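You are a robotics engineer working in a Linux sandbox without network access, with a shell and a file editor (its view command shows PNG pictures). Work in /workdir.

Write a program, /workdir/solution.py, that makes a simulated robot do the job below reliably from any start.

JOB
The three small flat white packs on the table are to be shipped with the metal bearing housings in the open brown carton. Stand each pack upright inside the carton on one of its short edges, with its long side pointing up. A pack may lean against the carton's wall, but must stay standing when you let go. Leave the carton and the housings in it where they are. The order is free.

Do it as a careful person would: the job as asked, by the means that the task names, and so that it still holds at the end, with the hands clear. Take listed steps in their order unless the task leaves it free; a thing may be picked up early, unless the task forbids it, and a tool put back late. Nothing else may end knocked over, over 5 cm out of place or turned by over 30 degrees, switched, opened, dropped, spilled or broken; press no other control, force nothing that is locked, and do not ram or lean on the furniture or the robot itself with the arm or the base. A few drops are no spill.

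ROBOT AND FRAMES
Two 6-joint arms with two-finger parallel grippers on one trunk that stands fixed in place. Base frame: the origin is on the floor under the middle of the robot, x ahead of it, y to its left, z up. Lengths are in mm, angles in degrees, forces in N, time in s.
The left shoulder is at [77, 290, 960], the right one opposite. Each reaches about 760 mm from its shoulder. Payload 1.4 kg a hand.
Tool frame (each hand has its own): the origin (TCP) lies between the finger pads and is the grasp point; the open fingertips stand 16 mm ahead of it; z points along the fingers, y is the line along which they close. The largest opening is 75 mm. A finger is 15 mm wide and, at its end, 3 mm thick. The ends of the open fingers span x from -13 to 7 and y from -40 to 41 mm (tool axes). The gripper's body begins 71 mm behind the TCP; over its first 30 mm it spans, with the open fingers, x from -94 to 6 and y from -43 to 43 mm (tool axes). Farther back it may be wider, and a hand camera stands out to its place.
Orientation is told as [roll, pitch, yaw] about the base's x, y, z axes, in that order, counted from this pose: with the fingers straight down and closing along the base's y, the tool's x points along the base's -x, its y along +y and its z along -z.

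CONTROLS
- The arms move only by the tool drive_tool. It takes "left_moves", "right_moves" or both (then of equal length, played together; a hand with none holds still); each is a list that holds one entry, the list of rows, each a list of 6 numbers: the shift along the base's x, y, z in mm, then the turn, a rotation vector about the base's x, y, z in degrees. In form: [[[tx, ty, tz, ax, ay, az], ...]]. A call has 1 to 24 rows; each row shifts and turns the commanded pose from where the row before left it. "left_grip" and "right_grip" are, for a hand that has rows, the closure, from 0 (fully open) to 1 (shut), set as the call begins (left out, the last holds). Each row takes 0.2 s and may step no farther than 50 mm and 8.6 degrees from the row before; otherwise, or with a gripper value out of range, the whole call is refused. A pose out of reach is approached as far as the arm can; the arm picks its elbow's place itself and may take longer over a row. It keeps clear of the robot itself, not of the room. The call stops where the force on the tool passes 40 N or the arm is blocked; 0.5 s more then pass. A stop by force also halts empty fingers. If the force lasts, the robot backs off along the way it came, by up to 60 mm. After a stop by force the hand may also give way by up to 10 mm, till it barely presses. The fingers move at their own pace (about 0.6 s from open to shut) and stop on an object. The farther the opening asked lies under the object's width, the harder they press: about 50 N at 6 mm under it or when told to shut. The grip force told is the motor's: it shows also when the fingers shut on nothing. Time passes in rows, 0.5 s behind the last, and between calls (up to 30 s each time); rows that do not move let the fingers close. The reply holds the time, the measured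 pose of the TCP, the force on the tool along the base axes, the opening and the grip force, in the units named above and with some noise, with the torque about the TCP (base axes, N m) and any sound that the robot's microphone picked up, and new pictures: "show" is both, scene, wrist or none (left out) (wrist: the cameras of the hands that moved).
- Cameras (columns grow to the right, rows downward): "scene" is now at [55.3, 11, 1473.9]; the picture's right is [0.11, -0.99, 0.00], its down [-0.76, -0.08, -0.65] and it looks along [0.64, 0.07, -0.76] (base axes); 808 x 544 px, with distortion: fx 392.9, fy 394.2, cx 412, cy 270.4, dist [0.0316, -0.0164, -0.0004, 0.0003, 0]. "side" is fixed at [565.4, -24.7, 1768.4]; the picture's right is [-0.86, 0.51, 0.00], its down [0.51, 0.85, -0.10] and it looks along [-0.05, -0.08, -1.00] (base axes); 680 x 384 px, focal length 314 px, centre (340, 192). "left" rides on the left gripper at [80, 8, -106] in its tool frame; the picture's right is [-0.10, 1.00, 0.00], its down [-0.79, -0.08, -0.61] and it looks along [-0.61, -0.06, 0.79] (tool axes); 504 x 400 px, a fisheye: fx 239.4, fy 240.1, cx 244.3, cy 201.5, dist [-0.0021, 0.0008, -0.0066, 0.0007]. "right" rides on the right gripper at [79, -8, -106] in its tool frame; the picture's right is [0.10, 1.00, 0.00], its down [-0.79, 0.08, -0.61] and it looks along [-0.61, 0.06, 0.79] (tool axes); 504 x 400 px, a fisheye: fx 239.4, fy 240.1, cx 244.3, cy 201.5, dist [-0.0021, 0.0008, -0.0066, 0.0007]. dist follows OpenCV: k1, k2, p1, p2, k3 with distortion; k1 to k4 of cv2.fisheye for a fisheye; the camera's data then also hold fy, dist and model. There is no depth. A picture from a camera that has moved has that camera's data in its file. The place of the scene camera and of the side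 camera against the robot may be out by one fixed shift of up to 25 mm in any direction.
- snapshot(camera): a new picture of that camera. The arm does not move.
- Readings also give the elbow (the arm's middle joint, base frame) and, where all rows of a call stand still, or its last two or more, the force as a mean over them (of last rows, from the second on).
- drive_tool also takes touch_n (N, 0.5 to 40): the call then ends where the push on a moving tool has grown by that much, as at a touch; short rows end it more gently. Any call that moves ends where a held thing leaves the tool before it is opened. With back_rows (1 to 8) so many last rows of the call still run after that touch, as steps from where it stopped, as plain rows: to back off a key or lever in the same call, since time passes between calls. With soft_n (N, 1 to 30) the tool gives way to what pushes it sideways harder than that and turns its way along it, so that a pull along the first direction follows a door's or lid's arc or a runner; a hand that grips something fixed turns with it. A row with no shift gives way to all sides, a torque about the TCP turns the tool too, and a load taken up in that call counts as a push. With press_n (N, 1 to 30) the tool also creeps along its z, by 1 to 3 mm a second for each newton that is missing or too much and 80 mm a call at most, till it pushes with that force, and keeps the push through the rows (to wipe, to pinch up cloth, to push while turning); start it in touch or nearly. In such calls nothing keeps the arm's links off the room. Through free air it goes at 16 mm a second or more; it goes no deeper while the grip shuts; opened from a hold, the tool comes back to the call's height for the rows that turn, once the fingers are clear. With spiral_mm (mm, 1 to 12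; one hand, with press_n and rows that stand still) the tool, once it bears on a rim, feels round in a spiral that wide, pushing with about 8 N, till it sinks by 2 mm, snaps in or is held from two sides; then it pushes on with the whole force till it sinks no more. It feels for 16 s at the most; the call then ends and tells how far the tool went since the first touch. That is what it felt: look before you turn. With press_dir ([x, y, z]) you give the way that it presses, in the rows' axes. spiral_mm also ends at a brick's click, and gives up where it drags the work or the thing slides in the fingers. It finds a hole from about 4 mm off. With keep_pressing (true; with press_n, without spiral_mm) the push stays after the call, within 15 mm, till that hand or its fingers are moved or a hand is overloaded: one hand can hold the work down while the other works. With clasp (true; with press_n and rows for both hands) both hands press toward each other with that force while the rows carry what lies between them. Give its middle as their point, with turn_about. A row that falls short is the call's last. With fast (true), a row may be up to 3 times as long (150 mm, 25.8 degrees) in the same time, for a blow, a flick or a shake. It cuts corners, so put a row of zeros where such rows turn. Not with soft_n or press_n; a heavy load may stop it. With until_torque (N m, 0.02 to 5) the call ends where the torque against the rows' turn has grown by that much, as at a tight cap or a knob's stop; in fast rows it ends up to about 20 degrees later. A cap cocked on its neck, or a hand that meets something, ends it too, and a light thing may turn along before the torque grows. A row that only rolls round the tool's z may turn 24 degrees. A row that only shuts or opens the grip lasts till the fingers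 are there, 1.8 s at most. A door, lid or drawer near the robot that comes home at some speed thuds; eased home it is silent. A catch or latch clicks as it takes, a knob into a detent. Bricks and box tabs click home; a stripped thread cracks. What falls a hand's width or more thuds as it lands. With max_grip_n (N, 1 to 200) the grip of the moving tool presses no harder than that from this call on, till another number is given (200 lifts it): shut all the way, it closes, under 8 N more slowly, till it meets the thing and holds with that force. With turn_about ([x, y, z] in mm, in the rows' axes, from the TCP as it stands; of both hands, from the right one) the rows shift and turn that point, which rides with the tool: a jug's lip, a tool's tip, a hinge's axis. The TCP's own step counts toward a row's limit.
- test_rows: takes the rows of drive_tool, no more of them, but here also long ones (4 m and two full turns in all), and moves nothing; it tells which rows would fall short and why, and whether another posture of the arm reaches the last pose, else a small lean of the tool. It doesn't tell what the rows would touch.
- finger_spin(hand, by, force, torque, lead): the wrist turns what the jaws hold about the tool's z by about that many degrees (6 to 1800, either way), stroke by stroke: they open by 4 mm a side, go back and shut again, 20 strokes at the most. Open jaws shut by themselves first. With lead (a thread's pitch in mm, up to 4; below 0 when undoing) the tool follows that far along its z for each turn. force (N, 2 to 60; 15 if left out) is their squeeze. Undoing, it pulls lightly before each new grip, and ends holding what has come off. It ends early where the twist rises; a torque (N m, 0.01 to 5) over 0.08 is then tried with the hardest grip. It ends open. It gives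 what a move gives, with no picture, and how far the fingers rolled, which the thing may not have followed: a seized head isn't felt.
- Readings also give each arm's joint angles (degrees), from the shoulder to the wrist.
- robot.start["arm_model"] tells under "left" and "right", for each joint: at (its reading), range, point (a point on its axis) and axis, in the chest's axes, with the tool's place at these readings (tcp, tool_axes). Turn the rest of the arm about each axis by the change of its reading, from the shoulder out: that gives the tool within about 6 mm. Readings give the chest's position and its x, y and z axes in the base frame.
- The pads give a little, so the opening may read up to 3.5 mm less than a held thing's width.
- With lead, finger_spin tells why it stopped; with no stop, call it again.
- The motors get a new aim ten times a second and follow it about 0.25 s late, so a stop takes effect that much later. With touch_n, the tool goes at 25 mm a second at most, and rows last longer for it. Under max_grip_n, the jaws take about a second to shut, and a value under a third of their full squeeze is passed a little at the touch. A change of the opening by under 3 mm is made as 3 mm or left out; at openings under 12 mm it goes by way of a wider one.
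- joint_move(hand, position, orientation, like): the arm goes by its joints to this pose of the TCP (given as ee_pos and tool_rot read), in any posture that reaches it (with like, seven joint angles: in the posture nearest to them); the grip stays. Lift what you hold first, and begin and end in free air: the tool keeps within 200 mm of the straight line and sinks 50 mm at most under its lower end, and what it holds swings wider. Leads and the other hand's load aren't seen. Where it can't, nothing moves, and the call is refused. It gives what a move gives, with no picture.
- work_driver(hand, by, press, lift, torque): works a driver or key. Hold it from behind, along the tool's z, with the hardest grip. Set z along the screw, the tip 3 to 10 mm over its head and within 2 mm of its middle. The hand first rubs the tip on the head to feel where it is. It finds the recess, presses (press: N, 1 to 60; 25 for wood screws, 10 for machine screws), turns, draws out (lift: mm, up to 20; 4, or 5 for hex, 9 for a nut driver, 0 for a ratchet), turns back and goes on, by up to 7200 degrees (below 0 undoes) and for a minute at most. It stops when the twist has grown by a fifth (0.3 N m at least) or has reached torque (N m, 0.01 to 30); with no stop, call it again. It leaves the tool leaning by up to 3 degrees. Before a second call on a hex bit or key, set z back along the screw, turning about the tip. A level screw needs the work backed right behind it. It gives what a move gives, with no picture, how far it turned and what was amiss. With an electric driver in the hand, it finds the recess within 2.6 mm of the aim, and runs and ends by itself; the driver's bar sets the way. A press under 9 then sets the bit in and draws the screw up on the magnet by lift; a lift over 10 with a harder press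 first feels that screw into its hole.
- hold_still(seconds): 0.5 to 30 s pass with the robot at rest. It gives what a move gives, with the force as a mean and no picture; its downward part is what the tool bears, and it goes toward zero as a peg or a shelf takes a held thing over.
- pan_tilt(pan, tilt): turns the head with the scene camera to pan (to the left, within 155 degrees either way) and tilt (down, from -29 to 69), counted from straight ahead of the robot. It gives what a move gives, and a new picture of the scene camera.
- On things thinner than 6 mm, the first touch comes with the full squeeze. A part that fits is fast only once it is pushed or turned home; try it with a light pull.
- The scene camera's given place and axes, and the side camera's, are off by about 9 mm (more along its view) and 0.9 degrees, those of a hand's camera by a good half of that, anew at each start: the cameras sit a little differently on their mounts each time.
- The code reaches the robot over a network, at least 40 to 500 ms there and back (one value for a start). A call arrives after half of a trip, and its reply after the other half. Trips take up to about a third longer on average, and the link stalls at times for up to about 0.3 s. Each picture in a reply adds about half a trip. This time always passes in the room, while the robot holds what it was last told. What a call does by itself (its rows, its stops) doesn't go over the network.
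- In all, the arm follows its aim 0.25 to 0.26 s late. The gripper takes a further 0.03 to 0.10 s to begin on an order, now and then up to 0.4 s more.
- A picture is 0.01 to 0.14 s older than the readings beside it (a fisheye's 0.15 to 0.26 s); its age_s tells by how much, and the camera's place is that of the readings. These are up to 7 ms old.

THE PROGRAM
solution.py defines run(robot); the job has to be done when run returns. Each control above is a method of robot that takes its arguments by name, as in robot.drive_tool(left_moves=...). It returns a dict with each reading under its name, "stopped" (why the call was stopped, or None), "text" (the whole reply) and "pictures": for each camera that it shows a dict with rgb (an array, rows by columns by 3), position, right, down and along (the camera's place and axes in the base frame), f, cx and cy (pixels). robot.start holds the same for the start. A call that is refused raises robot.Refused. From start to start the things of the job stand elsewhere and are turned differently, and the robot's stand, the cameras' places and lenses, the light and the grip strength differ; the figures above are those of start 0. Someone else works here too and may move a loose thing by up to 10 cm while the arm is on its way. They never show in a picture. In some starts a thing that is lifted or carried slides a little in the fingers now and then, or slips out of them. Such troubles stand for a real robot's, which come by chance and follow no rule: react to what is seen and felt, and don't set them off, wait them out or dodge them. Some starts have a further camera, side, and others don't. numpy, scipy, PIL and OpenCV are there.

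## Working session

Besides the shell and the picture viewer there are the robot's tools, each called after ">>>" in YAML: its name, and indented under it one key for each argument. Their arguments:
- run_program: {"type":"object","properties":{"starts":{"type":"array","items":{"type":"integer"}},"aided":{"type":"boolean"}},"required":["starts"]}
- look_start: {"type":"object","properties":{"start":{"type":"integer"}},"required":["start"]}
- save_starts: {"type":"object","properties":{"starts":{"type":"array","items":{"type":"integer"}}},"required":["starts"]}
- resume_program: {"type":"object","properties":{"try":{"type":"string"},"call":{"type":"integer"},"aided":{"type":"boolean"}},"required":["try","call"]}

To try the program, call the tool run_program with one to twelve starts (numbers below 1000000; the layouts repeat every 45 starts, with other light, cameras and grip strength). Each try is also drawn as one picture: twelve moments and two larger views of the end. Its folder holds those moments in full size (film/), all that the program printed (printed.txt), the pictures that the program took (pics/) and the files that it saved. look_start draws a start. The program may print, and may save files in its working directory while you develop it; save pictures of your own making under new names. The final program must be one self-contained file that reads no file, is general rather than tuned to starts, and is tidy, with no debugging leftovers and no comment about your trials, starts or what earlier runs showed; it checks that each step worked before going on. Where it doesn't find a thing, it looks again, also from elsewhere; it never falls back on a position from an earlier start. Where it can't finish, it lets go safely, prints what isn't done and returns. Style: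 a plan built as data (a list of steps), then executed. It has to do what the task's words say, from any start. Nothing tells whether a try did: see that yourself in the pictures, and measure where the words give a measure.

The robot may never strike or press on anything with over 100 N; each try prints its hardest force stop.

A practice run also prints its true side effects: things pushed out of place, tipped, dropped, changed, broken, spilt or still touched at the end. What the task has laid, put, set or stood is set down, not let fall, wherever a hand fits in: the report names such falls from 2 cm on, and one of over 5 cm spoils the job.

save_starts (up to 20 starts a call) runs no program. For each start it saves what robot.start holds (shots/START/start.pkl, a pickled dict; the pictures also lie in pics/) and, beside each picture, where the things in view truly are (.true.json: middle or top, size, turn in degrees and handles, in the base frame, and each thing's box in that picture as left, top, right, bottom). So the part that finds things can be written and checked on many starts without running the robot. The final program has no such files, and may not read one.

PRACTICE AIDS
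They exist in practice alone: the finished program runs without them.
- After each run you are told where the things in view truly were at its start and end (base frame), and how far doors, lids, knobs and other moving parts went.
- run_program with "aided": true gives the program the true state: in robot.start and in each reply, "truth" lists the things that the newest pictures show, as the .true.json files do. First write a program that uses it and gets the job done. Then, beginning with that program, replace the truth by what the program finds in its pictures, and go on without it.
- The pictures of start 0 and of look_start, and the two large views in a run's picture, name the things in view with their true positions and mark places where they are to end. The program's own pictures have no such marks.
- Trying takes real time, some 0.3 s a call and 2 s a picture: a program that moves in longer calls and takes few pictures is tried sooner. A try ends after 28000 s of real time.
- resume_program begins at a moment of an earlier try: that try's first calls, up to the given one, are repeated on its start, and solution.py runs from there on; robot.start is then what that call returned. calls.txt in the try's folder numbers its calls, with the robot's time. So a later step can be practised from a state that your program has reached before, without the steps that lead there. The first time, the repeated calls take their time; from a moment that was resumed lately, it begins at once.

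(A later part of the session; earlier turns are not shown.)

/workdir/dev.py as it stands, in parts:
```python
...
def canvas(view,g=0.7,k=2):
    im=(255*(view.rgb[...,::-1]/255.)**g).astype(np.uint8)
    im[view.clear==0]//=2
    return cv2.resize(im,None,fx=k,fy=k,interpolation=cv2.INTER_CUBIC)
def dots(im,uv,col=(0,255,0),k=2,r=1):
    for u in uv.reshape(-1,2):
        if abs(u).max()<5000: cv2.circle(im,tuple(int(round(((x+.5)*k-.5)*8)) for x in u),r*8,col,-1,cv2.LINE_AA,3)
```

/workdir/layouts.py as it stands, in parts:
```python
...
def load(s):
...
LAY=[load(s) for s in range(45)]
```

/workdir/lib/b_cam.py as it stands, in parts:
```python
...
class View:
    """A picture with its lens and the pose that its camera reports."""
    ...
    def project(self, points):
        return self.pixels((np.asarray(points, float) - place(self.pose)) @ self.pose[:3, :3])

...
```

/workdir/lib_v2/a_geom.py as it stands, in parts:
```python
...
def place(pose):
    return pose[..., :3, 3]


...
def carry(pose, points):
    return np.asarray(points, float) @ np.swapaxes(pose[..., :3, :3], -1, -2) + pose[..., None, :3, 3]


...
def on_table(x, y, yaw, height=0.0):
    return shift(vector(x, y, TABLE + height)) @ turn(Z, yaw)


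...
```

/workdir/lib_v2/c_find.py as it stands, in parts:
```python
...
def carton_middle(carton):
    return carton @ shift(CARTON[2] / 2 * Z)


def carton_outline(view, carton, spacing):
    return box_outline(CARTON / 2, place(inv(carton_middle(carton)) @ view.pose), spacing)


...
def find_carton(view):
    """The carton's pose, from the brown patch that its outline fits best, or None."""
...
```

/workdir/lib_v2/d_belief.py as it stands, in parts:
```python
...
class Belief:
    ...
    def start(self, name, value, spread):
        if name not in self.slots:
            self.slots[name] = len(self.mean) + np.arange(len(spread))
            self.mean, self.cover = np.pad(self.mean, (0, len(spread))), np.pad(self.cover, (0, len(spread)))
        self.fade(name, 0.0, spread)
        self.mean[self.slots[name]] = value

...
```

```bash
cd /workdir && cat lib/h_plan.py
```

```text
# ----------------------------------------------------------------------------- choosing the moves

FINGERTIP = shift([7, 0, 16])
LET_GO = 59.0                            # the opening at which a pack is let go in the carton
SWAY = 10.0                              # degrees by which a pack leans off the wall while its foot slides down it
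OVER_RIM = RIM - FLOOR + 17
ALL = np.s_[:]


def put(tool, part, target):
    """The tool, shifted so that a part that it carries lies at the target."""
    return shift(place(target) - place(tool @ part)) @ tool


def sift(options, arm, way, *needs):
    """Keeps the options whose way is in reach and meets each need: stages, opening, blocks and least room.

    Ways near the joints' limits cost more, and so do ways through poses at which a step has failed."""
    way = np.array(way)
    spare = arm.reach(way).min(0)
    keep = spare > 3.5
    for stages, opening, blocks, least in needs:
        keep[keep] = room(way[stages][:, keep], opening, blocks).min(0) > least
    near = keep & (way[..., 0, 3].min(0) < 400)
    keep[near] = room(way[:, near], 75, TRUNK).min(0) > 18
    options, way = options[keep], way[:, keep]
    options.cost = options.cost + np.maximum(14 - spare[keep], 0) ** 2 / 16
    for pose in arm.setbacks:
        apart = np.maximum(distance(way, pose), distance(way @ arm.lens, pose @ arm.lens)).min(0)
        options.cost = options.cost + 8 * np.maximum(1 - apart / 80, 0)
    return options


def grip_way(pack, o):
    """From hovering to the grip across the pack's width, near one end."""
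    tool = pack @ turn(Z, o.end) @ shift(PINCH) @ turn(X, o.lean) @ turn(Y, -o.tilt) @ DOWN @ inv(PAD)
    return [shift(up * Z) @ tool @ shift(-back * Z) for up, back in ((50, 45), (18, 40), (10, 18), (0, 0))]


def grips(options, arm, pack_of, blocks, tilts, leans=(0,)):
    """The options with a grip added. The more the tool is tilted, the less the pack has to swing later."""
    o = options.times(end=(0, 180), tilt=tilts, lean=leans)
    o.cost = o.cost + ((44 - o.tilt) / 8) ** 2 + abs(o.lean) / 2
    way = grip_way(pack_of(o), o)
    return sift(o, arm, way + [shift(30 * Z) @ way[-1]], (np.s_[:1], 75, blocks, 16), (np.s_[1:], 75, blocks, 7))


def plan_grip(arm, pack, blocks):
    return grips(choices(), arm, lambda o: pack, blocks, np.arange(0, 49, 4), (-4, 0, 4)).cheapest()


def drag_way(arm, pack, move, o):
    """From hovering to the shut fingers' tips on the pack, along the move and up again."""
    tool = turn(Z, bearing(arm.hand, pack) + o.aside) @ turn(Y, -o.tilt) @ turn(Z, o.roll) @ DOWN
    return [put(tool, FINGERTIP, shift(share * move + (PACK[2] / 2 + up) * Z) @ pack)
            for share, up in ((0, 45), (0, 0), (0.33, 0), (0.67, 0), (1, 0), (1, 45))]


def plan_drag(arm, pressers, pack, blocks, table):
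    """A move that draws the pack to where the arm can grip it, and a way for an arm to press on it meanwhile."""
    def move_of(o):
        return place(turn(Z, o.toward) @ shift(vector(o.length, 0, 0)))

    o = choices(length=np.arange(20, 241, 15), toward=np.arange(0, 360, 15))
    o.cost = 7 + o.length / 30
    sweep = np.array([shift(share * move_of(o)) @ pack for share in np.linspace(0.15, 1, 7)])
    least = min(pack_room(pack, blocks), 14)
    o = o[(pack_room(sweep, blocks).min(0) > least - 1) & (table.margin(sweep[-1]) > min(table.margin(pack), 45) - 1)]
    o = grips(o, arm, lambda o: shift(move_of(o)) @ pack, blocks, (8, 18, 28, 36, 44))
    for target in o.cheapest_of(o.length * 360 + o.toward).in_order()[:25]:
        for presser in pressers:
            press = choices(aside=(-30, -15, 0, 15, 30), tilt=np.arange(4, 59, 6), roll=(-90, -60, -30, 0, 30, 60, 90))
            press = press[press.tilt <= 36 + abs(press.roll) / 4]
            press.cost = (press.tilt / 20) ** 2 + abs(press.roll) / 60 + abs(press.aside) / 30
            press = sift(press, presser, drag_way(presser, pack, move_of(target), press), (ALL, 0, blocks, 14))
            if len(press):
                return types.SimpleNamespace(cost=target.cost, move=move_of(target), arm=presser,
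                                             press=press.cheapest())
    return None


def plan_handover(giver, tilt, taker, blocks, table):
    """A place on the table at which one arm can lay a pack down and an arm can grip it well."""
    def pack_of(o):
        return on_table(o.x, o.y, o.yaw, PACK[2] / 2)

    o = choices(x=np.arange(280, 700, 30), y=np.arange(-600, 601, 30), yaw=np.arange(0, 360, 15))
    o = o[table.margin(pack_of(o)) > 60]
    o = o[pack_room(pack_of(o), blocks) > 25]
    o = sift(o, giver, grip_way(pack_of(o), types.SimpleNamespace(end=0, lean=0, tilt=tilt)), (ALL, 75, blocks, 16))
    o.cost = o.cost + np.maximum(100 - table.margin(pack_of(o)), 0) / 20
    best = grips(o, taker, pack_of, blocks, (28, 36, 44)).cheapest()
    return best and types.SimpleNamespace(cost=best.cost, pack=pack_of(best))


def lay_way(held, pack, tilt):
    """From hovering to laying a held pack at a pose. One that hangs steeply is turned flat about its heel."""
    rest = swing_of(held) + tilt - 90
    tool = pack @ inv(swung(held, rest))
    way = [put(tool, swung(held, share * rest) @ HEEL, pack @ HEEL) for share in (0, 0.33, 0.67, 1)]
    return [shift(35 * Z) @ way[0]] + way


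def pivot_way(carton, held, swing, o):
    """Leads the pack's foot against the outside of a wall, till the pack has turned to `swing` between the pads.

    The foot rises a little all the while, so that the wall never pushes along the pack."""
    frame = wall_frame(carton, o.wall, o.along) @ shift([-WALL, 0, RIM - FLOOR]) @ turn(X, o.tip)
    way = []
    for share, clear, depth in ((0, 28, 20), (0, 10, 42), (0, 0, 42), (0.25, 0, 36), (0.5, 0, 31), (0.75, 0, 27),
                                (1, 0, 25), (1, 14, 20), (1, 22, -20)):
        tilt = (1 - share) * o.tilt + share * (o.extra - swing)
        part = swung(held, share * (swing_of(held) - swing)) @ TOE
        way.append(put(frame @ turn(Y, -tilt) @ DOWN, part, frame @ shift([-clear, 0, -depth])))
    return way


def plan_pivot(arm, carton, held, swing, blocks, table):
    o = choices(wall=range(4), along=np.arange(-72, 73, 24), tip=np.arange(-48, 49, 12), tilt=np.arange(-24, 61, 8),
                extra=(0, 12, 24))
    rise = swing_of(held) + o.tilt
    o.cost = (np.maximum(rise - 40, 0) / 10) ** 2 + (o.tip / 24) ** 2 + o.extra / 10 + abs(o.along) / 72
    o = o[((o.wall % 2 == 1) | (abs(o.along) < 30)) & (rise < 78) & (rise >= o.extra) & (o.extra - swing < 62)]
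    o = o[arm.reach(pivot_way(carton, held, swing, o)[-1]) > 3.5]
    way = pivot_way(carton, held, swing, o)
    o.cost = o.cost + abs(arm.angles(way[0])[..., 5]) / 60 + 4 * (table.margin(way[0] @ held) < 20)
    others = blocks + [TABLE_BLOCK]
    o = sift(o, arm, way, (np.s_[::2], 50, [carton_block(carton)], 7), (np.s_[::4], 50, others, 20))
    return o[pack_room(np.array(pivot_way(carton, held, swing, o))[:2] @ held, others).min(0) > 12].cheapest()


def slot_swing(o):
    """The swing at which the pack ends leaning off the wall by `rest` while the tool leans toward it by `lean`."""
    return -o.lean - o.rest


def slot_pose(arm, carton, o, held, off, up, sway=0):
    """The tool, with the pack's heel `off` from the wall and its lowest corner `up` over the floor."""
    frame, tip, rise = wall_frame(carton, o.wall, o.along), np.radians(o.tip), up - o.drop
    outward = np.cross(unit(place(frame) - shoulder(arm.hand)), Z)
    tool = turn(outward, o.arch * rise / (OVER_RIM - o.drop)) @ frame @ turn(X, o.tip) @ turn(Y, sway - o.lean) @ DOWN
    side = -PACK[1] / 2 * np.sign(tip) * (1 - np.cos(tip)) - o.slope * rise * np.tan(tip)
    return put(tool, held @ HEEL, frame @ shift(vector(off, side, up + PACK[1] / 2 * abs(np.sin(tip)))))


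def slot_way(arm, carton, o, held):
    """Over the rim, down with the foot along the wall into the gap beside the housings, upright, to the floor, out.

    The way out starts straight up, so that a pack which was held on a corner settles back on its edge."""
    low, sway = np.maximum(o.drop, 9), np.maximum(SWAY - o.rest, 0)
    off = np.maximum(5.5 - o.rest / 4 - o.drop / 4, 0)
    stages = ((o.inward, OVER_RIM, sway), (0.7 * o.inward, 100, sway), (0.4 * o.inward, 75, sway), (3, 52, sway),
              (-4, 34, sway), (-3, low, sway), (off, low, 0), (off, o.drop, 0))
    way = [slot_pose(arm, carton, o, held, *stage) for stage in stages]
    aside = (o.tip / 4)[..., None] * wall_frame(carton, o.wall, o.along)[..., :3, 1]
    return way + [shift(aside + 24 * Z) @ way[-1]]


def walls_of(carton):
    return [Block(carton_middle(carton), CARTON / 2 + [20, 20, 0], 0.0, WALL + 20)]


def find_slots(arm, carton):
    """For each place along the walls, the gentlest way for the arm to stand a pack there."""
    def way_of(o):
        return np.array(slot_way(arm, carton, o, held_at(slot_swing(o))))

    walls = walls_of(carton)
    o = choices(wall=range(4), along=np.arange(-72, 73, 6), tip=np.arange(-30, 31, 6), lean=np.arange(-4, 37, 4),
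                rest=(3, 7, 11, 16, 21), drop=(0, 9, 16, 28))
    o.cost = (o.tip / 10) ** 2 + ((o.lean - 6) / 12) ** 2 + ((o.rest - 3) / 4) ** 2 + (o.drop / 7) ** 2
    o = o[((o.wall % 2 == 1) | (abs(o.along) < 40)) & (slot_swing(o) < 0)].times(arch=(0,), slope=(0,), inward=(0,))
    o = o[arm.reach(slot_pose(arm, carton, o, held_at(slot_swing(o)), 0, o.drop)) > 3.5]
    o = o.cheapest_of(o.wall * 1000 + o.along, 300)
    o = sift(o, arm, way_of(o)[5:], (np.s_[2:3], LET_GO, walls, 4), (np.s_[:1], 50, walls, 1))
    o = o.cheapest_of(o.wall * 1000 + o.along, 12).times(arch=(0, 10, 20, 30, 40), slope=(0, 0.5, 1), inward=(14, 28))
    o.cost = o.cost + o.arch / 40 + o.inward / 100
    o = o[arm.reach(way_of(o)).min(0) > 3.5]
    o = o.cheapest_of(o.wall * 1000 + o.along, 60)
    way = way_of(o)
    clear = np.minimum(room(way[1:5], 50, walls).min(0) + 2, pack_room(way[:3] @ held_at(slot_swing(o)), walls).min(0))
    o.cost = o.cost + np.maximum(10 - clear, 0) / 4
    o = o[clear > 4]
    return o.cheapest_of(o.wall * 1000 + o.along).times(hand=(arm.hand,))


def slot_gap(slots, housings):
    """The width of the free floor along the wall at each slot, as far as the housings have been seen."""
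    width = np.full(len(slots), 20.0)
    frames = inv(wall_frame(np.eye(4), slots.wall, slots.along))
    for x, y in housings:
        corners = carry(frames, box_corners(HOUSING / 2) + [x, y, 0])
        beside = (corners[..., 1].min(-1) < PACK[1] / 2 + 2) & (corners[..., 1].max(-1) > -PACK[1] / 2 - 2)
        width = np.where(beside, np.minimum(width, corners[..., 0].min(-1)), width)
    return width


def slots_fit(arms, carton, slots, packs):
    """Which slots stay open beside each of the standing packs."""
    held = held_at(slot_swing(slots))
    ways = np.array([slot_way(arms[hand], carton, slots, held) for hand in SIDE])
    way = np.where((slots.hand == "left")[:, None, None], *ways)
    carried = np.concatenate([way[[3, 7]] @ held, [standing_pose(carton, slots)]])
    return np.array([(room(way[7], LET_GO, [pack_block(pack)]) > 7) & (room(way[3], 50, [pack_block(pack)]) > 7)
                     & (pack_room(carried, [pack_block(pack)]).min(0) > 8) for pack in packs], bool).reshape(len(packs), len(slots))


def assign(slots, fits, orders):
    """The best of the orders, with a slot for each of its packs.

    An order lists, for each pack, what it costs either hand to get hold of it."""
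    best = (np.inf, None, [])
    for name, costs in orders.items():
        picks = np.ix_(*[np.arange(len(slots))] * len(costs))
        total = sum((slots.cost + (1.2 - 0.1 * n) * np.where(slots.hand == "left", *cost))[i]
                    for n, (cost, i) in enumerate(zip(costs, picks)))
        total = total + sum(300.0 * ~fits[i, j] for i, j in itertools.combinations(picks, 2))
        if total.size and total.min() < best[0]:
            best = (total.min(), name, [slots[[i]].cheapest() for i in np.unravel_index(total.argmin(), total.shape)])
    return best[1:]


def push_way(carton, slot, o):
    """Leads the shut fingers' tips down behind a pack that leans inward, toward the wall, and out again."""
    frame, behind = wall_frame(carton, slot.wall, slot.along), slot.out + PACK[2] + 14
    tool = frame @ turn(X, o.tip) @ turn(Y, -o.lean) @ DOWN
    return [put(tool, FINGERTIP, frame @ shift([off, 0, up])) for off, up in
            ((behind, OVER_RIM + 15), (behind, 85), (behind, 54), (behind - 12, 56), (PACK[2] + 6, 60), (34, 85))]


def plan_push(arm, carton, slot):
    o = choices(tip=np.arange(-36, 37, 6), lean=np.arange(-8, 37, 4))
    o.cost = (o.tip / 20) ** 2 + (o.lean / 20) ** 2
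    return sift(o, arm, push_way(carton, slot, o), (ALL, 0, walls_of(carton), 2)).cheapest()


def plan_view(arm, carton, points, blocks, away_from=(), facing=Z):
    """A tool pose well above the things from which the camera sees most of the points, from near."""
    middle = shift([*np.mean(points, axis=0)[:2], TABLE])
    o = choices(out=np.arange(-210, 91, 30), aside=(-100, -50, 0, 50, 100), up=(250, 290, 330, 370),
                tilt=range(0, 49, 12), lean=(-16, 0, 16), roll=(-90, -45, 0, 45, 90))
    frame = middle @ turn(Z, bearing(arm.hand, middle))
    o.tool = put(frame @ turn(Y, -o.tilt) @ turn(X, o.lean) @ turn(Z, o.roll) @ DOWN, arm.mount(),
                 frame @ shift(vector(o.out, o.aside, o.up)))
    o.cost = o.up / 100 + abs(o.roll) / 180 + abs(o.lean) / 32 + np.hypot(o.out, o.aside) / 200
    o = o[o.tool[:, 2, 3] > RIM + 45]
    o = sift(o, arm, [o.tool], (ALL, 75, blocks, 45))
    if arm.held is not None:
        o = o[pack_room(o.tool @ arm.held, blocks) > 35]
    if not len(o):
        raise Trouble(f"the {arm.hand} hand's camera cannot get near enough")
    cameras = o.tool @ arm.mount()
    sight = unit(np.mean(points, axis=0) - place(cameras))
    o.cost = o.cost - 20 * shows(arm.view, cameras, carton, points).mean(-1) - 10 * np.minimum(-sight @ facing, 0.4)
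    o.cost = o.cost + 20 * np.maximum(0.85 - (sight * cameras[:, :3, 2]).sum(-1), 0)
    for pose in away_from:
        o.cost = o.cost + np.maximum(70 - distance(o.tool, pose), 0) / 5
    return o.cheapest().tool


def lifted(arm, pose):
    """Joint angles for a pose and for poses above it, with the arm more or less drawn in."""
    o = choices(up=(0, 45, 90, 140, 200), back=(0, -45, 50, 110))
    poses = shift(carry(turn(Z, bearing(arm.hand, pose)), vector(-o.back, 0, o.up))) @ pose
    return np.vstack([arm.angles(pose), np.clip(arm.angles(poses[1:]), LIMITS[0] + 12, LIMITS[1] - 12)])


def plan_travel(arm, goal, blocks, table):
    """Poses on the way to a goal in free air.

    The arm lifts at either end, as far as it takes to keep well clear, and carries a pack over the table if it can."""
    def leg(a, b):
        way = tool_pose(arm.hand, np.linspace(a, b, 2 + int(abs(b - a).max() / 2.5)))
        clear = np.minimum(room(way, arm.opening, blocks), room(way, arm.opening, TRUNK) + 6)
        astray = 0
        if arm.held is not None:
            clear = np.minimum(clear, pack_room(way @ arm.held, blocks))
            astray = 3 * np.mean(table.margin(way @ arm.held) < 20)
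        tightness = np.maximum(36 - np.minimum(clear[1:], clear[:-1]), 0) ** 3 / 400
        return abs(b - a).max() * (1 + astray + tightness.mean()), clear

    firsts, lasts = lifted(arm, arm.tool()), lifted(arm, goal)
    ups, downs = [leg(firsts[0], q) for q in firsts], [leg(q, lasts[0]) for q in lasts]
    least = min(14, ups[0][1][0] - 3, downs[0][1][0] - 3)
    best = (np.inf, None)
    for i, j in sorted(np.ndindex(len(ups), len(downs)), key=lambda pair: ups[pair[0]][0] + downs[pair[1]][0]):
        if ups[i][0] + downs[j][0] + abs(firsts[i] - lasts[j]).max() < best[0]:
            costs, clear = zip(ups[i], leg(firsts[i], lasts[j]), downs[j])
            if sum(costs) < best[0] and np.concatenate(clear).min() > least:
                best = (sum(costs), [tool_pose(arm.hand, q) for q, n in ((firsts[i], i), (lasts[j], j)) if n])
    if best[1] is None:
        raise Trouble(f"there is no clear way for the {arm.hand} arm")
    return best[1] + [goal]
```

```bash
cd /workdir && cat lib/i_job.py lib/j_run.py
```

```text
# ----------------------------------------------------------------------------- the steps of the job

PACKS = 3
LIGHT_GRIP, FIRM_GRIP = 5.0, 9.0         # N; in the light one a pack can turn between the pads
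UPRIGHT = 13.0                           # the farthest that an upright pack's top is off the wall
HOME = {hand: shift([260, 450 * side, 1000]) @ DOWN for hand, side in SIDE.items()}


class Job:
    """What is known of the table, and the steps that work on it. A step raises Trouble unless it has worked."""

    def __init__(self, robot):
        self.belief = Belief()
        self.head = Head(robot, self.belief)
        self.arms = {hand: Arm(robot, hand, self.belief) for hand in SIDE}
        self.lying = {}                  # poses of the packs on the table, by number
        self.standing = []               # the slots in which packs have been stood
        self.housings = []
        self.mistakes = []               # what looked like a pack from afar, and not from near
        self.rolls = []
        self.table = None

    @property
    def carton(self):
        return carton_pose(self.belief)

    def beside_carton(self, *but):
        packs = [pack_block(pack) for number, pack in self.lying.items() if number not in but]
        return packs + [Block(on_table(*middle, 0, 24), 24 * Z, radius) for middle, radius in self.rolls]

    def blocks(self, *but):
        return self.beside_carton(*but) + ([] if self.table is None else [carton_block(self.carton)])

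    def loaded(self):
        """The arm that holds a pack, if any."""
        return next((arm for arm in self.arms.values() if arm.held is not None), None)

    def upright(self):
        return sum(slot.checked for slot in self.standing)

    def hide_carton(self, view):
        view.hide(carry(carton_middle(self.carton), filled(box_corners(CARTON / 2))), 2)

    # ---- moving about

    def travel(self, arm, goal):
        for _ in range(2):
            arm.way_out = []
            arm.swing(*plan_travel(arm, goal, self.blocks() + [TABLE_BLOCK], self.table))
            if distance(arm.tool(), goal) < 20:
                arm.settle(goal, within=6)
                return
            arm.anchor()
        arm.fail("did not get where it should", goal)

    def back_out(self, arm):
        way, arm.way_out = arm.way_out, []
        if way:
            arm.glide(*way)

    def park(self, arm):
        self.back_out(arm)
        if arm.held is None and distance(arm.tool(), HOME[arm.hand]) > 60:
            self.travel(arm, HOME[arm.hand])

    def make_way(self, arm):
        self.park(self.arms[OTHER[arm.hand]])

    # ---- looking

    def missing(self):
        """How many packs are neither standing, nor held, nor surely seen on the table."""
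        known = [slot for slot in self.standing if slot.found] + [p for p in self.lying.values() if not self.doubts(p)]
        return PACKS - len(known) - bool(self.loaded())

    def note_packs(self, view):
        """Adds the packs that a picture shows on the table, and keeps the likeliest."""
        self.hide_carton(view)
        cards, wanted = list(self.lying.values()), self.missing() + sum(not self.doubts(p) for p in self.lying.values())
        for card in find_cards(view):
            if within_reach(place(card)) and all(distance(card, other) > 45 for other in cards):
                cards.append(card)
        self.lying = dict(enumerate(sorted(cards, key=self.doubts)[:wanted]))

    def survey(self):
        """Finds the carton, the packs and what else is on the table, with the head turned several ways if need be."""
        for arm in self.arms.values():
            self.park(arm)
        if self.loaded():
            self.belief.loosen("carton", [30, 30, 8])
            self.measure_carton(self.loaded(), 110)
            return
        self.lying, view = {}, None
        for gaze in ((), (0, 55), (-25, 52), (25, 52), (0, 42)):
            picture = self.head.look(*gaze)
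            if self.place_carton(picture):
                view = picture
                self.note_packs(view)
                if not self.missing():
                    break
        if view is None:
            raise Trouble("the carton is not to be seen")
        self.rolls = find_rolls(view)
        things = np.vstack([carry(self.carton, box_corners(CARTON / 2))] + [place(p) for p in self.lying.values()])
        self.table = self.table or Table(view, things)

    def search_table(self):
        """Looks around the carton with the hands' cameras for packs that the head has not seen."""
        for x, y in ((130, 90), (130, -90), (-60, 220), (-60, -220)):
            if not self.missing() or self.loaded():
                return
            points = place(self.carton) + vector(*np.mgrid[x - 60:x + 61:30, y - 90:y + 91:30].reshape(2, -1), PACK[2])
            arm = self.arms["left" if points[:, 1].mean() > 0 else "right"]
            self.make_way(arm)
            arm.open_to(75)
            self.travel(arm, plan_view(arm, self.carton, points, self.blocks()))
            self.note_packs(arm.look())

    def doubts(self, card):
        """How many reasons there are to think that a white patch is no pack."""
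        return sum(distance(card, other) < 35 for other in self.mistakes) + (distance(card, self.carton) > 450)

    def place_carton(self, view):
        if "carton" in self.belief.slots and see_carton(self.head, view):
            return True
        carton = find_carton(view)
        if carton is None:
            return False
        known = heading(self.carton) if "carton" in self.belief.slots else 0.0
        self.belief.start("carton", [*place(carton)[:2], known + (heading(carton) - known + 90) % 180 - 90], [30, 30, 5])
        see_carton(self.head, view, 14)
        return True

    def measure_carton(self, arm, radius):
        """Measures the carton from two places, and returns the poses from which it has looked."""
        outline = carry(carton_middle(self.carton), filled(box_corners(CARTON / 2)[1::2], 3))
        seen, tried = 0, []
        while seen < 2 and len(tried) < 5:
            tried.append(plan_view(arm, self.carton, outline, [carton_block(shift(25 * Z) @ self.carton)], tried))
            self.travel(arm, tried[-1])
            seen += see_carton(arm, arm.look(), 25 if seen else radius) > 0
        if not seen:
            raise Trouble(f"the {arm.hand} hand's camera does not find the carton")
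        return tried

    def orient(self, arm):
        """Learns from the carton how far the arm is from its readings, and where the housings lie."""
        if arm.oriented:
            return
        self.make_way(arm)
        arm.open_to(75)
        arm.look()
        tried = self.measure_carton(arm, 70)
        arm.oriented = True
        floor = carry(self.carton, vector(*np.mgrid[-95:96:19, -55:56:22].reshape(2, -1), PLATE))
        for middle in find_housings(self.look_into_carton(arm, floor, tried), self.carton):
            if all(np.linalg.norm(middle - other) > 20 for other in self.housings):
                self.housings.append(middle)

    def look_into_carton(self, arm, points, away_from=(), facing=Z):
        self.travel(arm, plan_view(arm, self.carton, points, self.blocks(), away_from, facing))
        view = arm.look()
        see_carton(arm, view) or see_carton(arm, view, 20)
        return view

    def sight_pack(self, arm, number, radius):
        """Measures a lying pack from the hand's camera; it has to be within `radius` of where it is expected."""
        view = arm.look()
        self.hide_carton(view)
        if not see_pack(arm, view, radius):
            self.mistakes.append(self.lying[number])
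            arm.fail("does not see the pack where it was")
        self.lying[number] = pack_pose(self.belief)
        return self.lying[number]

    def approach(self, arm, number, hover):
        """Goes to a pose over a pack, and measures the pack and, if need be, the fingertips."""
        self.travel(arm, hover)
        self.belief.start("pack", [*place(self.lying[number])[:2], heading(self.lying[number])], [12, 12, 6])
        pack = self.sight_pack(arm, number, 110)
        arm.knows_tips = arm.knows_tips or see_fingertips(arm)
        return pack

    def sight_held(self, arm):
        """Measures the carton and, if it hangs in view, the pack in the fingers."""
        view = arm.look()
        if swing_of(arm.held) < 20:
            held = see_held(arm, view)
            if held is None:
                raise Trouble("the pack does not hang in the fingers as it should")
            arm.held = held
        if not (see_carton(arm, view) or see_carton(arm, view, 20)):
            arm.fail("does not see the carton where it was")

    def sight_standing(self, arm, slot):
        """Measures a pack in the carton, from up to three places."""
        arm.open_to(75)
        arm.look()
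        tried, slot.found = [], False
        while len(tried) < 3:
            pack = standing_pose(self.carton, slot)
            view = self.look_into_carton(arm, carry(pack, box_corners([15, 30, 8]) + [-20, 0, 0]), tried, pack[:3, 2])
            seen = see_standing(view, self.carton, slot)
            if seen:
                slot.along, slot.out, slot.found = slot.along + seen[0], seen[1], True
                return
            tried.append(arm.tool())
        raise Trouble("no pack is seen standing where it was put")

    # ---- handling

    def drag(self, taker, number):
        """Draws a pack over the table to where an arm can grip it."""
        plan = plan_drag(taker, self.pressers(taker), self.lying[number], self.blocks(number), self.table)
        if not plan:
            raise Trouble("there is no way to draw the pack nearer")
        arm = plan.arm
        self.make_way(arm)
        arm.open_to(75)
        goal = place(self.lying[number]) + plan.move
        expected = self.lying[number]
        pack = self.approach(arm, number, drag_way(arm, expected, plan.move, plan.press)[0])
        if distance(pack, expected) > 30:
            raise Trouble("the pack has been moved")
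        arm.open_to(0)
        way = drag_way(arm, pack, goal - place(pack), plan.press)
        arm.way_out = [way[0]]
        for up in (22, 3):
            arm.glide(shift(up * Z) @ way[1])
            arm.settle(shift(up * Z) @ way[1], 2)
        arm.drive([shift(-10 * Z) @ arm.aim], pace=0.1)
        start, pressing = arm.tool(), arm.aim
        arm.way_out = [way[-1]]
        arm.drive([shift(place(way[4]) - place(way[1])) @ pressing], pace=0.14)
        self.lying[number] = shift((place(arm.tool()) - place(start)) * [1, 1, 0]) @ pack
        self.back_out(arm)
        arm.open_to(75)
        self.belief.start("pack", [*place(self.lying[number])[:2], heading(pack)], [12, 12, 6])
        self.sight_pack(arm, number, 45)

    def pressers(self, taker):
        return taker, self.arms[OTHER[taker.hand]]

    def grip(self, arm, number):
        """Takes a pack across its width, near one end, and lifts it."""
        self.make_way(arm)
        arm.open_to(75)
        for attempt in range(4):
            plan = plan_grip(arm, self.lying[number], self.blocks(number))
            if not plan:
                raise Trouble("there is no way to grip the pack")
            hover = grip_way(self.lying[number], plan)[0]
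            if attempt and row_share(step_between(arm.tool(), hover)) < 1.0:
                break
            self.approach(arm, number, hover)
        arm.way_out = [hover]
        for stage in (1, 2):
            pose = grip_way(self.lying[number], plan)[stage]
            arm.glide(pose)
            arm.settle(pose, 3)
            self.sight_pack(arm, number, 20)
        pack = self.lying[number]
        pose = grip_way(pack, plan)[-1]
        arm.glide(shift(1.5 * Z) @ pose, pace=0.25)
        if arm.settle(pose) > 5:
            arm.fail("does not get down to the pack", pose)
        arm.squeeze = LIGHT_GRIP
        arm.drive([], rest=8, grip=1)
        if abs(arm.opening - PACK[1]) > 4:
            arm.open_to(75)
            arm.fail("missed the pack")
        held = inv(arm.tool()) @ pack @ turn(Z, plan.end)
        arm.held, arm.squeeze = put(held_at(swing_of(held)), np.eye(4), shift(place(held) * [1, 0, 1])), FIRM_GRIP
        del self.lying[number]
        arm.way_out = [shift(30 * Z) @ pose]
        self.back_out(arm)

    def lay_down(self, arm, taker, number):
        """Lays the held pack on the table where an arm can grip it well."""
        tilt = min(90 - swing_of(arm.held), 48)
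        plan = plan_handover(arm, tilt, taker, self.blocks(), self.table)
        if not plan:
            raise Trouble("there is no place to lay the pack down")
        way = lay_way(arm.held, plan.pack, tilt)
        self.travel(arm, way[0])
        arm.way_out, arm.squeeze = way[:1], LIGHT_GRIP
        arm.glide(*way[1:], pace=0.25)
        if arm.settle(way[-1], 2) > 10:
            arm.fail("cannot get the pack down to the table")
        arm.open_to(75)
        self.lying[number] = plan.pack
        arm.way_out = grip_way(plan.pack, types.SimpleNamespace(end=0, lean=0, tilt=tilt))[2::-1]
        self.back_out(arm)

    def pivot(self, arm, swing):
        """Turns the held pack between the pads, against the carton's outside, till it hangs as the slot needs."""
        aim = swing - 4
        for _ in range(3):
            if swing_of(arm.held) < swing + 3:
                return
            plan = plan_pivot(arm, self.carton, arm.held, aim, self.beside_carton(), self.table)
            if not plan:
                raise Trouble("there is no place to turn the pack upright")
            self.travel(arm, pivot_way(self.carton, arm.held, aim, plan)[-1])
            self.sight_held(arm)
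            way = pivot_way(self.carton, arm.held, aim, plan)
            self.travel(arm, way[0])
            arm.way_out, arm.squeeze = way[-2:], LIGHT_GRIP
            for poses in (way[1:3], way[3:5], way[5:7]):
                arm.glide(*poses, pace=0.4)
                arm.settle(poses[-1], 3)
            arm.held, arm.squeeze = swung(arm.held, swing_of(arm.held) - aim), FIRM_GRIP
            self.back_out(arm)
            self.sight_held(arm)
        arm.fail("cannot turn the pack between its pads")

    def lower(self, arm, slot):
        """Lets the pack down along the wall into the gap beside the housings, and lets go once it is down."""
        self.travel(arm, slot_way(arm, self.carton, slot, arm.held)[0])
        self.sight_held(arm)
        if swing_of(arm.held) > slot_swing(slot) + 5:
            raise Trouble("the pack has turned in the fingers")
        way = slot_way(arm, self.carton, slot, arm.held)
        arm.way_out = way[2::-1]
        arm.glide(*way[1:4], pace=0.4)
        if arm.settle(way[3], 2) > 7:
            arm.fail("is held up on its way into the carton")
        see_carton(arm, arm.look())
        arm.held, arm.squeeze = swung(arm.held, min(swing_of(arm.held) - slot_swing(slot), 0)), LIGHT_GRIP
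        way = slot_way(arm, self.carton, slot, arm.held)
        arm.way_out = way[3::-1]
        for pose, tries, leeway in zip(way[4:8], (2, 2, 2, 1), (6, 6, 6, 10)):
            arm.glide(pose, pace=0.2)
            arm.settle(pose, 1.5, tries)
            if place(arm.tool())[2] - place(pose)[2] > leeway:
                arm.fail("cannot get the pack down to the carton's floor")
        arm.open_to(LET_GO)
        slot.out, slot.found, slot.checked = 4.0, True, False
        self.standing.append(slot)
        arm.way_out = [way[1], way[0]]
        arm.glide(way[8], pace=0.15)
        self.back_out(arm)

    def push_upright(self, arm, slot):
        """Pushes the top of a pack that leans inward back toward the wall."""
        plan = plan_push(arm, self.carton, slot)
        if not plan:
            raise Trouble("there is no way to push the pack upright")
        self.travel(arm, push_way(self.carton, slot, plan)[0])
        see_carton(arm, arm.look())
        arm.open_to(0)
        way = push_way(self.carton, slot, plan)
        arm.way_out = [way[5], way[0]]
        for pose in way[1:5]:
            arm.glide(pose, pace=0.25)
            arm.settle(pose, 2, 2)
        self.back_out(arm)

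    def check(self, slot):
        """Makes sure that a pack stands upright in its slot."""
        arm, slot.checked = self.arms[slot.hand], False
        self.make_way(arm)
        self.sight_standing(arm, slot)
        for _ in range(2):
            if slot.out > UPRIGHT:
                self.push_upright(arm, slot)
                self.sight_standing(arm, slot)
        if slot.out > UPRIGHT:
            raise Trouble("the pack does not stay upright")
        slot.checked = True

    def confirm_slot(self, slot):
        if not slots_fit(self.arms, self.carton, choices(**{name: [value] for name, value in vars(slot).items()
                                                             if name != "cost"}), self.standing_poses()).all():
            raise Trouble("a pack stands too near the place that was meant for the next one")

    def standing_poses(self):
        return [standing_pose(self.carton, slot, slot.out) for slot in self.standing]


# ----------------------------------------------------------------------------- the plan

Step = collections.namedtuple("Step", "what action arguments")
HANDOVER, NO_WAY = 22.0, 100.0           # costs
IN_HAND = PACKS                          # the number of a pack that is held while the plan is made
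ROUNDS = 14


def grip_step(job, arm, number):
    return Step(f"grip the pack with the {arm.hand} hand", job.grip, (arm, number))


def handover_steps(job, giver, taker, number):
    return [Step(f"lay the pack down for the {taker.hand} hand", job.lay_down, (giver, taker, number)),
            grip_step(job, taker, number)]


def check_step(job, slot):
    return Step("check that the pack stands", job.check, (slot,))


def routes(job, number, gone):
    """For each hand, what it costs to get a pack well into it once the packs `gone` are away, and the steps."""
    if number == IN_HAND:
        arm = job.loaded()
        found = {hand: (HANDOVER, handover_steps(job, arm, taker, number)) for hand, taker in job.arms.items()}
        if swing_of(arm.held) < 0 or plan_pivot(arm, job.carton, arm.held, -20, job.beside_carton(), job.table):
            found[arm.hand] = (0.0, [])
        return found
    found, pack, blocks = {}, job.lying[number], job.blocks(number, *gone)
    for hand, arm in job.arms.items():
        grip = plan_grip(arm, pack, blocks)
        found[hand] = (grip.cost if grip else NO_WAY, [grip_step(job, arm, number)])
        drag = found[hand][0] > 9 and plan_drag(arm, job.pressers(arm), pack, blocks, job.table)
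        if drag and drag.cost < found[hand][0]:
            found[hand] = (drag.cost, [Step("draw the pack nearer", job.drag, (arm, number))] + found[hand][1])
    for hand, other in OTHER.items():
        cost, steps = found[other]
        if cost + HANDOVER < found[hand][0]:
            found[hand] = (cost + HANDOVER, steps + handover_steps(job, job.arms[other], job.arms[hand], number))
    return found


def open_slots(job):
    """The places at which either hand can still stand a pack; tight ones cost more."""
    left, right = (vars(find_slots(arm, job.carton)) for arm in job.arms.values())
    slots = Choices(**{name: np.concatenate([left[name], right[name]]) for name in left})
    slots.cost = slots.cost + (20 - slot_gap(slots, job.housings)) ** 2 + 2 * (slots.wall % 2 == 0)
    return slots[slots_fit(job.arms, job.carton, slots, job.standing_poses()).all(0)]


def plan_looking(job):
    return [Step("survey the table", job.survey, ()),
            *(Step(f"orient the {hand} arm", job.orient, (arm,)) for hand, arm in job.arms.items() if not arm.oriented),
            Step("look for hidden packs", job.search_table, ())]


def plan_packing(job):
    """The steps that stand the packs which are left, in the order and at the places that are easiest."""
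    first = (IN_HAND,) if job.loaded() else ()
    if not first and not job.lying:
        return [check_step(job, slot) for slot in job.standing]
    route = functools.cache(lambda number, gone: routes(job, number, gone))
    orders = {order: [route(number, frozenset(order[:n])) for n, number in enumerate(order)]
              for order in (first + rest for rest in itertools.permutations(job.lying))}
    slots = open_slots(job)
    order, slots = assign(slots, slots_fit(job.arms, job.carton, slots, standing_pose(job.carton, slots)),
                          {order: [[way[hand][0] for hand in SIDE] for way in ways] for order, ways in orders.items()})
    if not order:
        raise Trouble("there is no place left in the carton that a hand can reach")
    plan = []
    for way, slot in zip(orders[order], slots):
        arm = job.arms[slot.hand]
        plan += [Step("confirm that the next place is free", job.confirm_slot, (slot,)), *way[slot.hand][1],
                 Step("turn the pack upright", job.pivot, (arm, slot_swing(slot))),
                 Step("stand the pack in the carton", job.lower, (arm, slot)), check_step(job, slot)]
    return plan + [check_step(job, slot) for slot in job.standing + slots[:-1]]


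def plan_closing(job):
    """Lays down a pack that is still held, and takes both hands clear."""
    arm = job.loaded()
    plan = [Step("back out", job.back_out, (arm,)), Step("lay the pack down", job.lay_down, (arm, arm, IN_HAND))]
    return (plan if arm else []) + [Step(f"park the {hand} arm", job.park, (arm,)) for hand, arm in job.arms.items()]


def execute(plan):
    for step in plan:
        print(step.what)
        step.action(*step.arguments)


def attempt(job, *planners):
    """Makes and executes the plans in turn, and tells whether all their steps have worked."""
    try:
        for planner in planners:
            execute(planner(job))
    except Trouble as trouble:
        print("trouble:", trouble)
        return False
    return True


def run(robot):
    job = Job(robot)
    for _ in range(ROUNDS):
        if attempt(job, plan_looking, plan_packing) and job.upright() >= PACKS:
            break
    for _ in range(3):
        if attempt(job, plan_closing):
            break
    if job.upright() < PACKS:
        print(f"not done: {PACKS - job.upright()} of the {PACKS} packs could not be seen standing upright in the carton")
```

```bash
cd /workdir && cat exp/k2.py; cat t15.py; cat t31.py; cat lg.sh; cat dev.py; cat layouts.py
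```

```text
import pickle,sys,traceback,builtins
np.set_printoptions(precision=1,suppress=True,linewidth=200)
LOG=[]; OUT=[]; JOB=[]
def print(*a,**k): OUT.append(' '.join(str(x) for x in a))
class Spy:
    def __init__(s,robot): s.r=robot; s.start=robot.start; s.shot=None; s.t=0; s.n=0; s.truth={}
    def __getattr__(s,n):
        f=getattr(s.r,n)
        if n=='Refused': return f
        def g(**k):
            r=f(**k); s.n+=1; s.t=r.get('time_s',s.t)
            if r.get('pictures'):
                s.shot=r
                for t in r.get('truth') or []:
                    if t['name']=='open carton': s.truth['c']=t
            if n in ('drive_tool','joint_move'):
                odd=[l for l in r['text'].split('\n') if not l.startswith(('left_','right_','time_s','chest','head pan')) and 'allow a turn' not in l and l.strip()]
                if odd: print('    TEXT',s.n,' | '.join(odd)[:200])
            return r
        return g
def true_carton(robot):
    c=robot.truth['c']; Ct=on_table(*c['centre'][:2],c['yaw'])
    return Ct@turn(Z,180) if abs((heading(JOB[0].carton)-c['yaw']+180)%360-180)>90 else Ct
def truth_text(robot,pose):
    ps=[t for t in (robot.shot.get('truth') or []) if t['name']=='blister pack']
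    e=place(inv(JOB[0].carton)@pose); s=f" est(c) {e}"
    if not ps or 'c' not in robot.truth: return s
    p=min(ps,key=lambda t:np.linalg.norm(np.array(t['centre'])-place(pose))); t=place(inv(true_carton(robot))@shift(p['centre']))
    return s+f" true-est {t-e} tilt {p['tilt']}"
def wrap(name,after):
    f=globals()[name]
    def g(*a,**k):
        r=f(*a,**k); after(r,*a); return r
    globals()[name]=g
def entry(eye,tag):
    j=JOB[0]; B=j.belief
    e=dict(tag=tag,pic=eye.robot.shot['pictures'][getattr(eye,'hand','scene')],truth=eye.robot.shot.get('truth'),cam=eye.camera(),carton=j.carton if 'carton' in B.slots else None,standing=[inv(j.carton)@p for p in j.standing_poses()],step=STEP[0])
    if hasattr(eye,'hand'): e.update(tool=eye.tool(),opening=eye.opening,mount=eye.mount(),held=eye.held,hand=eye.hand)
    if LOG and LOG[-1]['pic'] is e['pic']: e['tag']=LOG[-1]['tag']+' '+tag if tag not in LOG[-1]['tag'] else LOG[-1]['tag']; LOG[-1]={**LOG[-1],**e}
    else: LOG.append(e)
    return LOG[-1]
def a_carton(r,eye,view,*a):
    entry(eye,'c'); s=f"  [{len(LOG)-1}] carton {r:.2f} {a or ''} {eye.belief.of('carton')}"
    if getattr(eye,'held',None) is not None: s+=f" swing {swing_of(eye.held):.1f} pinch {place(inv(eye.held)@PAD)}"+truth_text(eye.robot,eye.tool()@eye.held)
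    print(s)
def a_pack(r,arm,view,*a):
    e=entry(arm,'p'); e['pack']=pack_pose(arm.belief); print(f"  [{len(LOG)-1}] pack {r:.2f} {arm.belief.of('pack')}"+truth_text(arm.robot,e['pack']))
HELD=[]
def a_held(r,arm,view,*a):
    entry(arm,'h'); HELD.append(f"{SC[0]:.2f}")
SC=[0]
wrap('search',lambda r,*a:SC.__setitem__(0,r[1]))
wrap('see_standing',lambda r,view,carton,slot:print(f"  standing {SC[0]:.2f}",np.array(r or 0),truth_text(JOB[0].head.robot,standing_pose(carton,slot))))
wrap('see_carton',a_carton); wrap('see_pack',a_pack); wrap('see_held',a_held)
_sh=Job.sight_held
def sight_held(s,arm):
    b=swing_of(arm.held); HELD.clear(); r=_sh(s,arm); OUT[-1]+=f" (was {b:.0f}; {' '.join(HELD)})"; return r
Job.sight_held=sight_held
wrap('see_fingertips',lambda r,arm:print('  tips',r,arm.belief.of(arm.errors[3])))
wrap('find_housings',lambda r,*a:print('  housings',[tuple(int(v) for v in x) for x in r]))
def short(r): return r and ' '.join(f"{k}={round(float(v),1) if isinstance(v,(int,float,np.number)) else place(v) if np.ndim(v)==2 else getattr(v,'hand',v)}" for k,v in vars(r).items())
for nm in ('plan_pivot','plan_handover','plan_drag','plan_push'): wrap(nm,lambda r,*a,nm=nm:STEP[0]!='plan' and print('  ',nm,short(r)))
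_settle=Arm.settle
def settle(s,pose,*a,**k):
    n=s.robot.n; r=_settle(s,pose,*a,**k); fn=sys._getframe(1).f_code.co_name
    if fn in ('lower','push_upright') or r>6: print(f"    {fn} #{s.robot.n} n{s.robot.n-n} off {step_between(pose,s.tool())[:3]} F {s.force} w {s.opening}")
    return r
Arm.settle=settle
STEP=['']
def execute(plan):
    for step in plan:
        STEP[0]=step.action.__name__
        if STEP[0] not in ('confirm_slot','park','search_table'): print(f"#{JOB[0].head.robot.n} t{JOB[0].head.robot.t}",step.what,*[short(a) if hasattr(a,'cost') else getattr(a,'hand',a) for a in step.arguments])
        step.action(*step.arguments)
    STEP[0]='plan'
_init=Job.__init__
def init(s,robot): JOB.append(s); _init(s,robot)
Job.__init__=init
_run=run
def run(robot):
    spy=Spy(robot)
    try: _run(spy)
    except Exception: print(traceback.format_exc()); print('trouble: CRASH')
    finally:
        if 'truth' in robot.start:
            spy.pan_tilt(pan=0,tilt=52); seen={}
            for l in LOG[-8:]+[dict(truth=spy.shot.get('truth'))]:
                for t in l['truth'] or []:
                    if t['name']=='blister pack' and l.get('held') is None: seen[tuple(t['centre'])]=t
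            print('done',[f"{place(inv(true_carton(spy))@shift(c)).round()} {t['tilt']}" for c,t in seen.items() if abs(place(inv(true_carton(spy))@shift(c))[1])<72 and abs(place(inv(true_carton(spy))@shift(c))[0])<112])
        pickle.dump(LOG,open('log.pkl','wb')); open('log.txt','w').write('\n'.join(OUT)+'\n')
        builtins.print('\n'.join(l[:130] for l in OUT if l.lower().startswith(('trouble','not done','done'))))
from dev import *
from layouts import LAY
import time
def job(k):
    l=LAY[k]; st=pickle.load(open(f'shots/{k}/start.pkl','rb')); j=Job(types.SimpleNamespace(start=st))
    j.belief.start('carton',l['carton'],[1,1,1]); j.lying={i:on_table(*p,8) for i,p in enumerate(l['packs'])}; j.rolls=[(t_,50) for t_ in l['tape']]
    v=View(st['pictures']['scene']); j.hide_carton(v)
    j.table=Table(v,np.vstack([carry(j.carton,box_corners(CARTON/2))]+[place(p) for p in j.lying.values()])); return j
def go(j,arm,a,b,held):
    arm.held=held; arm.opening=75 if held is None else 50; arm.read=a
    try: w=plan_travel(arm,b,j.blocks()+[TABLE_BLOCK],j.table); return '.'*(len(w)-1)
    except Trouble: return '!!!'
    finally: arm.held=None
if __name__=='__main__':
  for k in map(int,sys.argv[1:]):
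    j=job(k); t=time.time(); P=plan_packing(j); s=f'{k} {time.time()-t:.0f}s '; t=time.time()
    for st in P:
      try:
        n=st.action.__name__; a=st.arguments
        if n=='drag':
            d=plan_drag(a[0],j.pressers(a[0]),j.lying[a[1]],j.blocks(a[1]),j.table); s+=f' D{d.arm.hand[0]}{np.linalg.norm(d.move):.0f}'; j.lying[a[1]]=shift(d.move)@j.lying[a[1]]
        if n=='grip':
            g=plan_grip(a[0],j.lying[a[1]],j.blocks(a[1])); w=grip_way(j.lying[a[1]],g); s+=' '+go(j,a[0],HOME[a[0].hand],w[0],None)+f'G{a[0].hand[0]}{g.tilt}'; b=90-g.tilt; del j.lying[a[1]]; at=shift(30*Z)@w[-1]
        if n=='lay_down':
            h=plan_handover(a[0],min(90-b,48),a[1],j.blocks(),j.table); s+=f' H{place(h.pack)[:2]}'; j.lying[a[2]]=h.pack
        if n=='pivot':
            pv=plan_pivot(a[0],j.carton,held_at(b),a[1]-4,j.beside_carton(),j.table); w=pivot_way(j.carton,held_at(b),a[1]-4,pv); s+=' '+go(j,a[0],at,w[0],held_at(b))+f'P{round(pv.cost)}'; at=w[-1]; b=a[1]-2
        if n=='lower': s+=' '+go(j,a[0],at,slot_way(a[0],j.carton,a[1],held_at(b))[0],held_at(b))+f'L{a[1].cost:.0f}'+(f'r{a[1].rest}' if a[1].rest>3 else '')+(f'd{a[1].drop}' if a[1].drop else '')+(f't{a[1].tip}' if abs(a[1].tip)>12 else '')+' |'
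      except AttributeError as e: s+=f' NO-{n}'; break
    print(s,f'{time.time()-t:.0f}s',flush=True)
from dev import *
from layouts import LAY
E=[]
for k in range(45):
    st=pickle.load(open(f'shots/{k}/start.pkl','rb')); j=Job(types.SimpleNamespace(start=st)); v=View(st['pictures']['scene'])
    ok=j.place_carton(v); t=LAY[k]['carton']
    if not ok: print(k,'none'); continue
    c=j.belief.of('carton'); e=[*(c[:2]-t[:2]),(c[2]-t[2]+90)%180-90]; E.append(e)
    if abs(e[2])>3 or np.hypot(*e[:2])>40: print(k,np.array(e))
print(np.std(E,0))
#!/bin/bash
# lg.sh run start pattern before after
grep -n -B${4:-4} -A${5:-0} -E "$3" /workdir/runs/$1_start$2/log.txt | sed -E 's/est\(c\) //; s/ +/ /g; s/\[ /[/g; s/the //g; s/\.0( |$)/\1/g' | cut -c1-${W:-170}
import glob,pickle,sys
for f in sorted(glob.glob('/workdir/lib/[a-j]_*.py')): exec(open(f).read())
from mont import mont
np.set_printoptions(precision=1,suppress=True,linewidth=200)
def read_pose(r,h):
    P=shift(r[h+'_ee_pos']); P[:3,:3]=Rotation.from_euler('xyz',r[h+'_tool_rot'],degrees=True).as_matrix(); return P@DOWN
def canvas(view,g=0.7,k=2):
    im=(255*(view.rgb[...,::-1]/255.)**g).astype(np.uint8)
    im[view.clear==0]//=2
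    return cv2.resize(im,None,fx=k,fy=k,interpolation=cv2.INTER_CUBIC)
def dots(im,uv,col=(0,255,0),k=2,r=1):
    for u in uv.reshape(-1,2):
        if abs(u).max()<5000: cv2.circle(im,tuple(int(round(((x+.5)*k-.5)*8)) for x in u),r*8,col,-1,cv2.LINE_AA,3)
import pickle,json,glob,os,numpy as np
def load(s):
    th={}
    for k in (s,s+45,s+90):
      for f in glob.glob(f'/workdir/shots/{k}/pics/*.true.json'):
        for t in json.load(open(f))['things']:
            th[(t['name'],tuple(t.get('centre',t.get('top'))))]=t
    T=list(th.values())
    c=[t for t in T if t['name']=='housing carton'][0]
    return dict(carton=(c['top'][0],c['top'][1],c['yaw']),packs=[(t['centre'][0],t['centre'][1],t['yaw']) for t in T if t['name']=='blister pack'],tape=[t['centre'][:2] for t in T if t['name'].startswith('roll')])
LAY=[load(s) for s in range(45)]
```

```bash
cd /workdir && python t31.py; cat mont.py; cat > t32.py <<'E'
from dev import *
from layouts import LAY
ims=[]
for k in map(int,sys.argv[1:]):
    st=pickle.load(open(f'shots/{k}/start.pkl','rb')); v=View(st['pictures']['scene'])
    im=canvas(v,0.8,1); c=find_carton(v)
    if c is not None: dots(im,v.project(carry(carton_middle(c),carton_outline(v,c,8)[0])),k=1)
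    b=cv2.applyColorMap(np.clip((v.brown-v.brown.min())/(v.brown.max()-v.brown.min())*255,0,255).astype(np.uint8),cv2.COLORMAP_JET)
    u=v.project(place(on_table(*LAY[k]['carton']))).astype(int); s=np.s_[max(u[1]-150,0):max(u[1]-150,0)+260,max(u[0]-160,0):max(u[0]-160,0)+320]
    ims.append(np.vstack([im[s],b[s]]))
cv2.imwrite('v/a.png',np.hstack(ims))
E
python t32.py 8 16 19
```

```text
8 [ 48.3  13.5 -90. ]
16 none
19 none
[11.2  9.2 13.6]
import sys,cv2,numpy as np
def mont(files,out,cols=3,scale=1.0,labels=None):
    ims=[cv2.imread(f) if isinstance(f,str) else f for f in files]
    ims=[cv2.resize(i,None,fx=scale,fy=scale,interpolation=cv2.INTER_AREA if scale<1 else cv2.INTER_CUBIC) for i in ims]
    h=max(i.shape[0] for i in ims);w=max(i.shape[1] for i in ims)
    rows=(len(ims)+cols-1)//cols
    M=np.zeros((rows*h,cols*w,3),np.uint8)
    for k,i in enumerate(ims):
        if labels: cv2.putText(i,str(labels[k]),(5,18),0,0.6,(0,255,255),2)
        M[k//cols*h:k//cols*h+i.shape[0],k%cols*w:k%cols*w+i.shape[1]]=i
    cv2.imwrite(out,M)
if __name__=='__main__':
    mont(sys.argv[4:],sys.argv[1],int(sys.argv[2]),float(sys.argv[3]),[f[-22:] for f in sys.argv[4:]])
```

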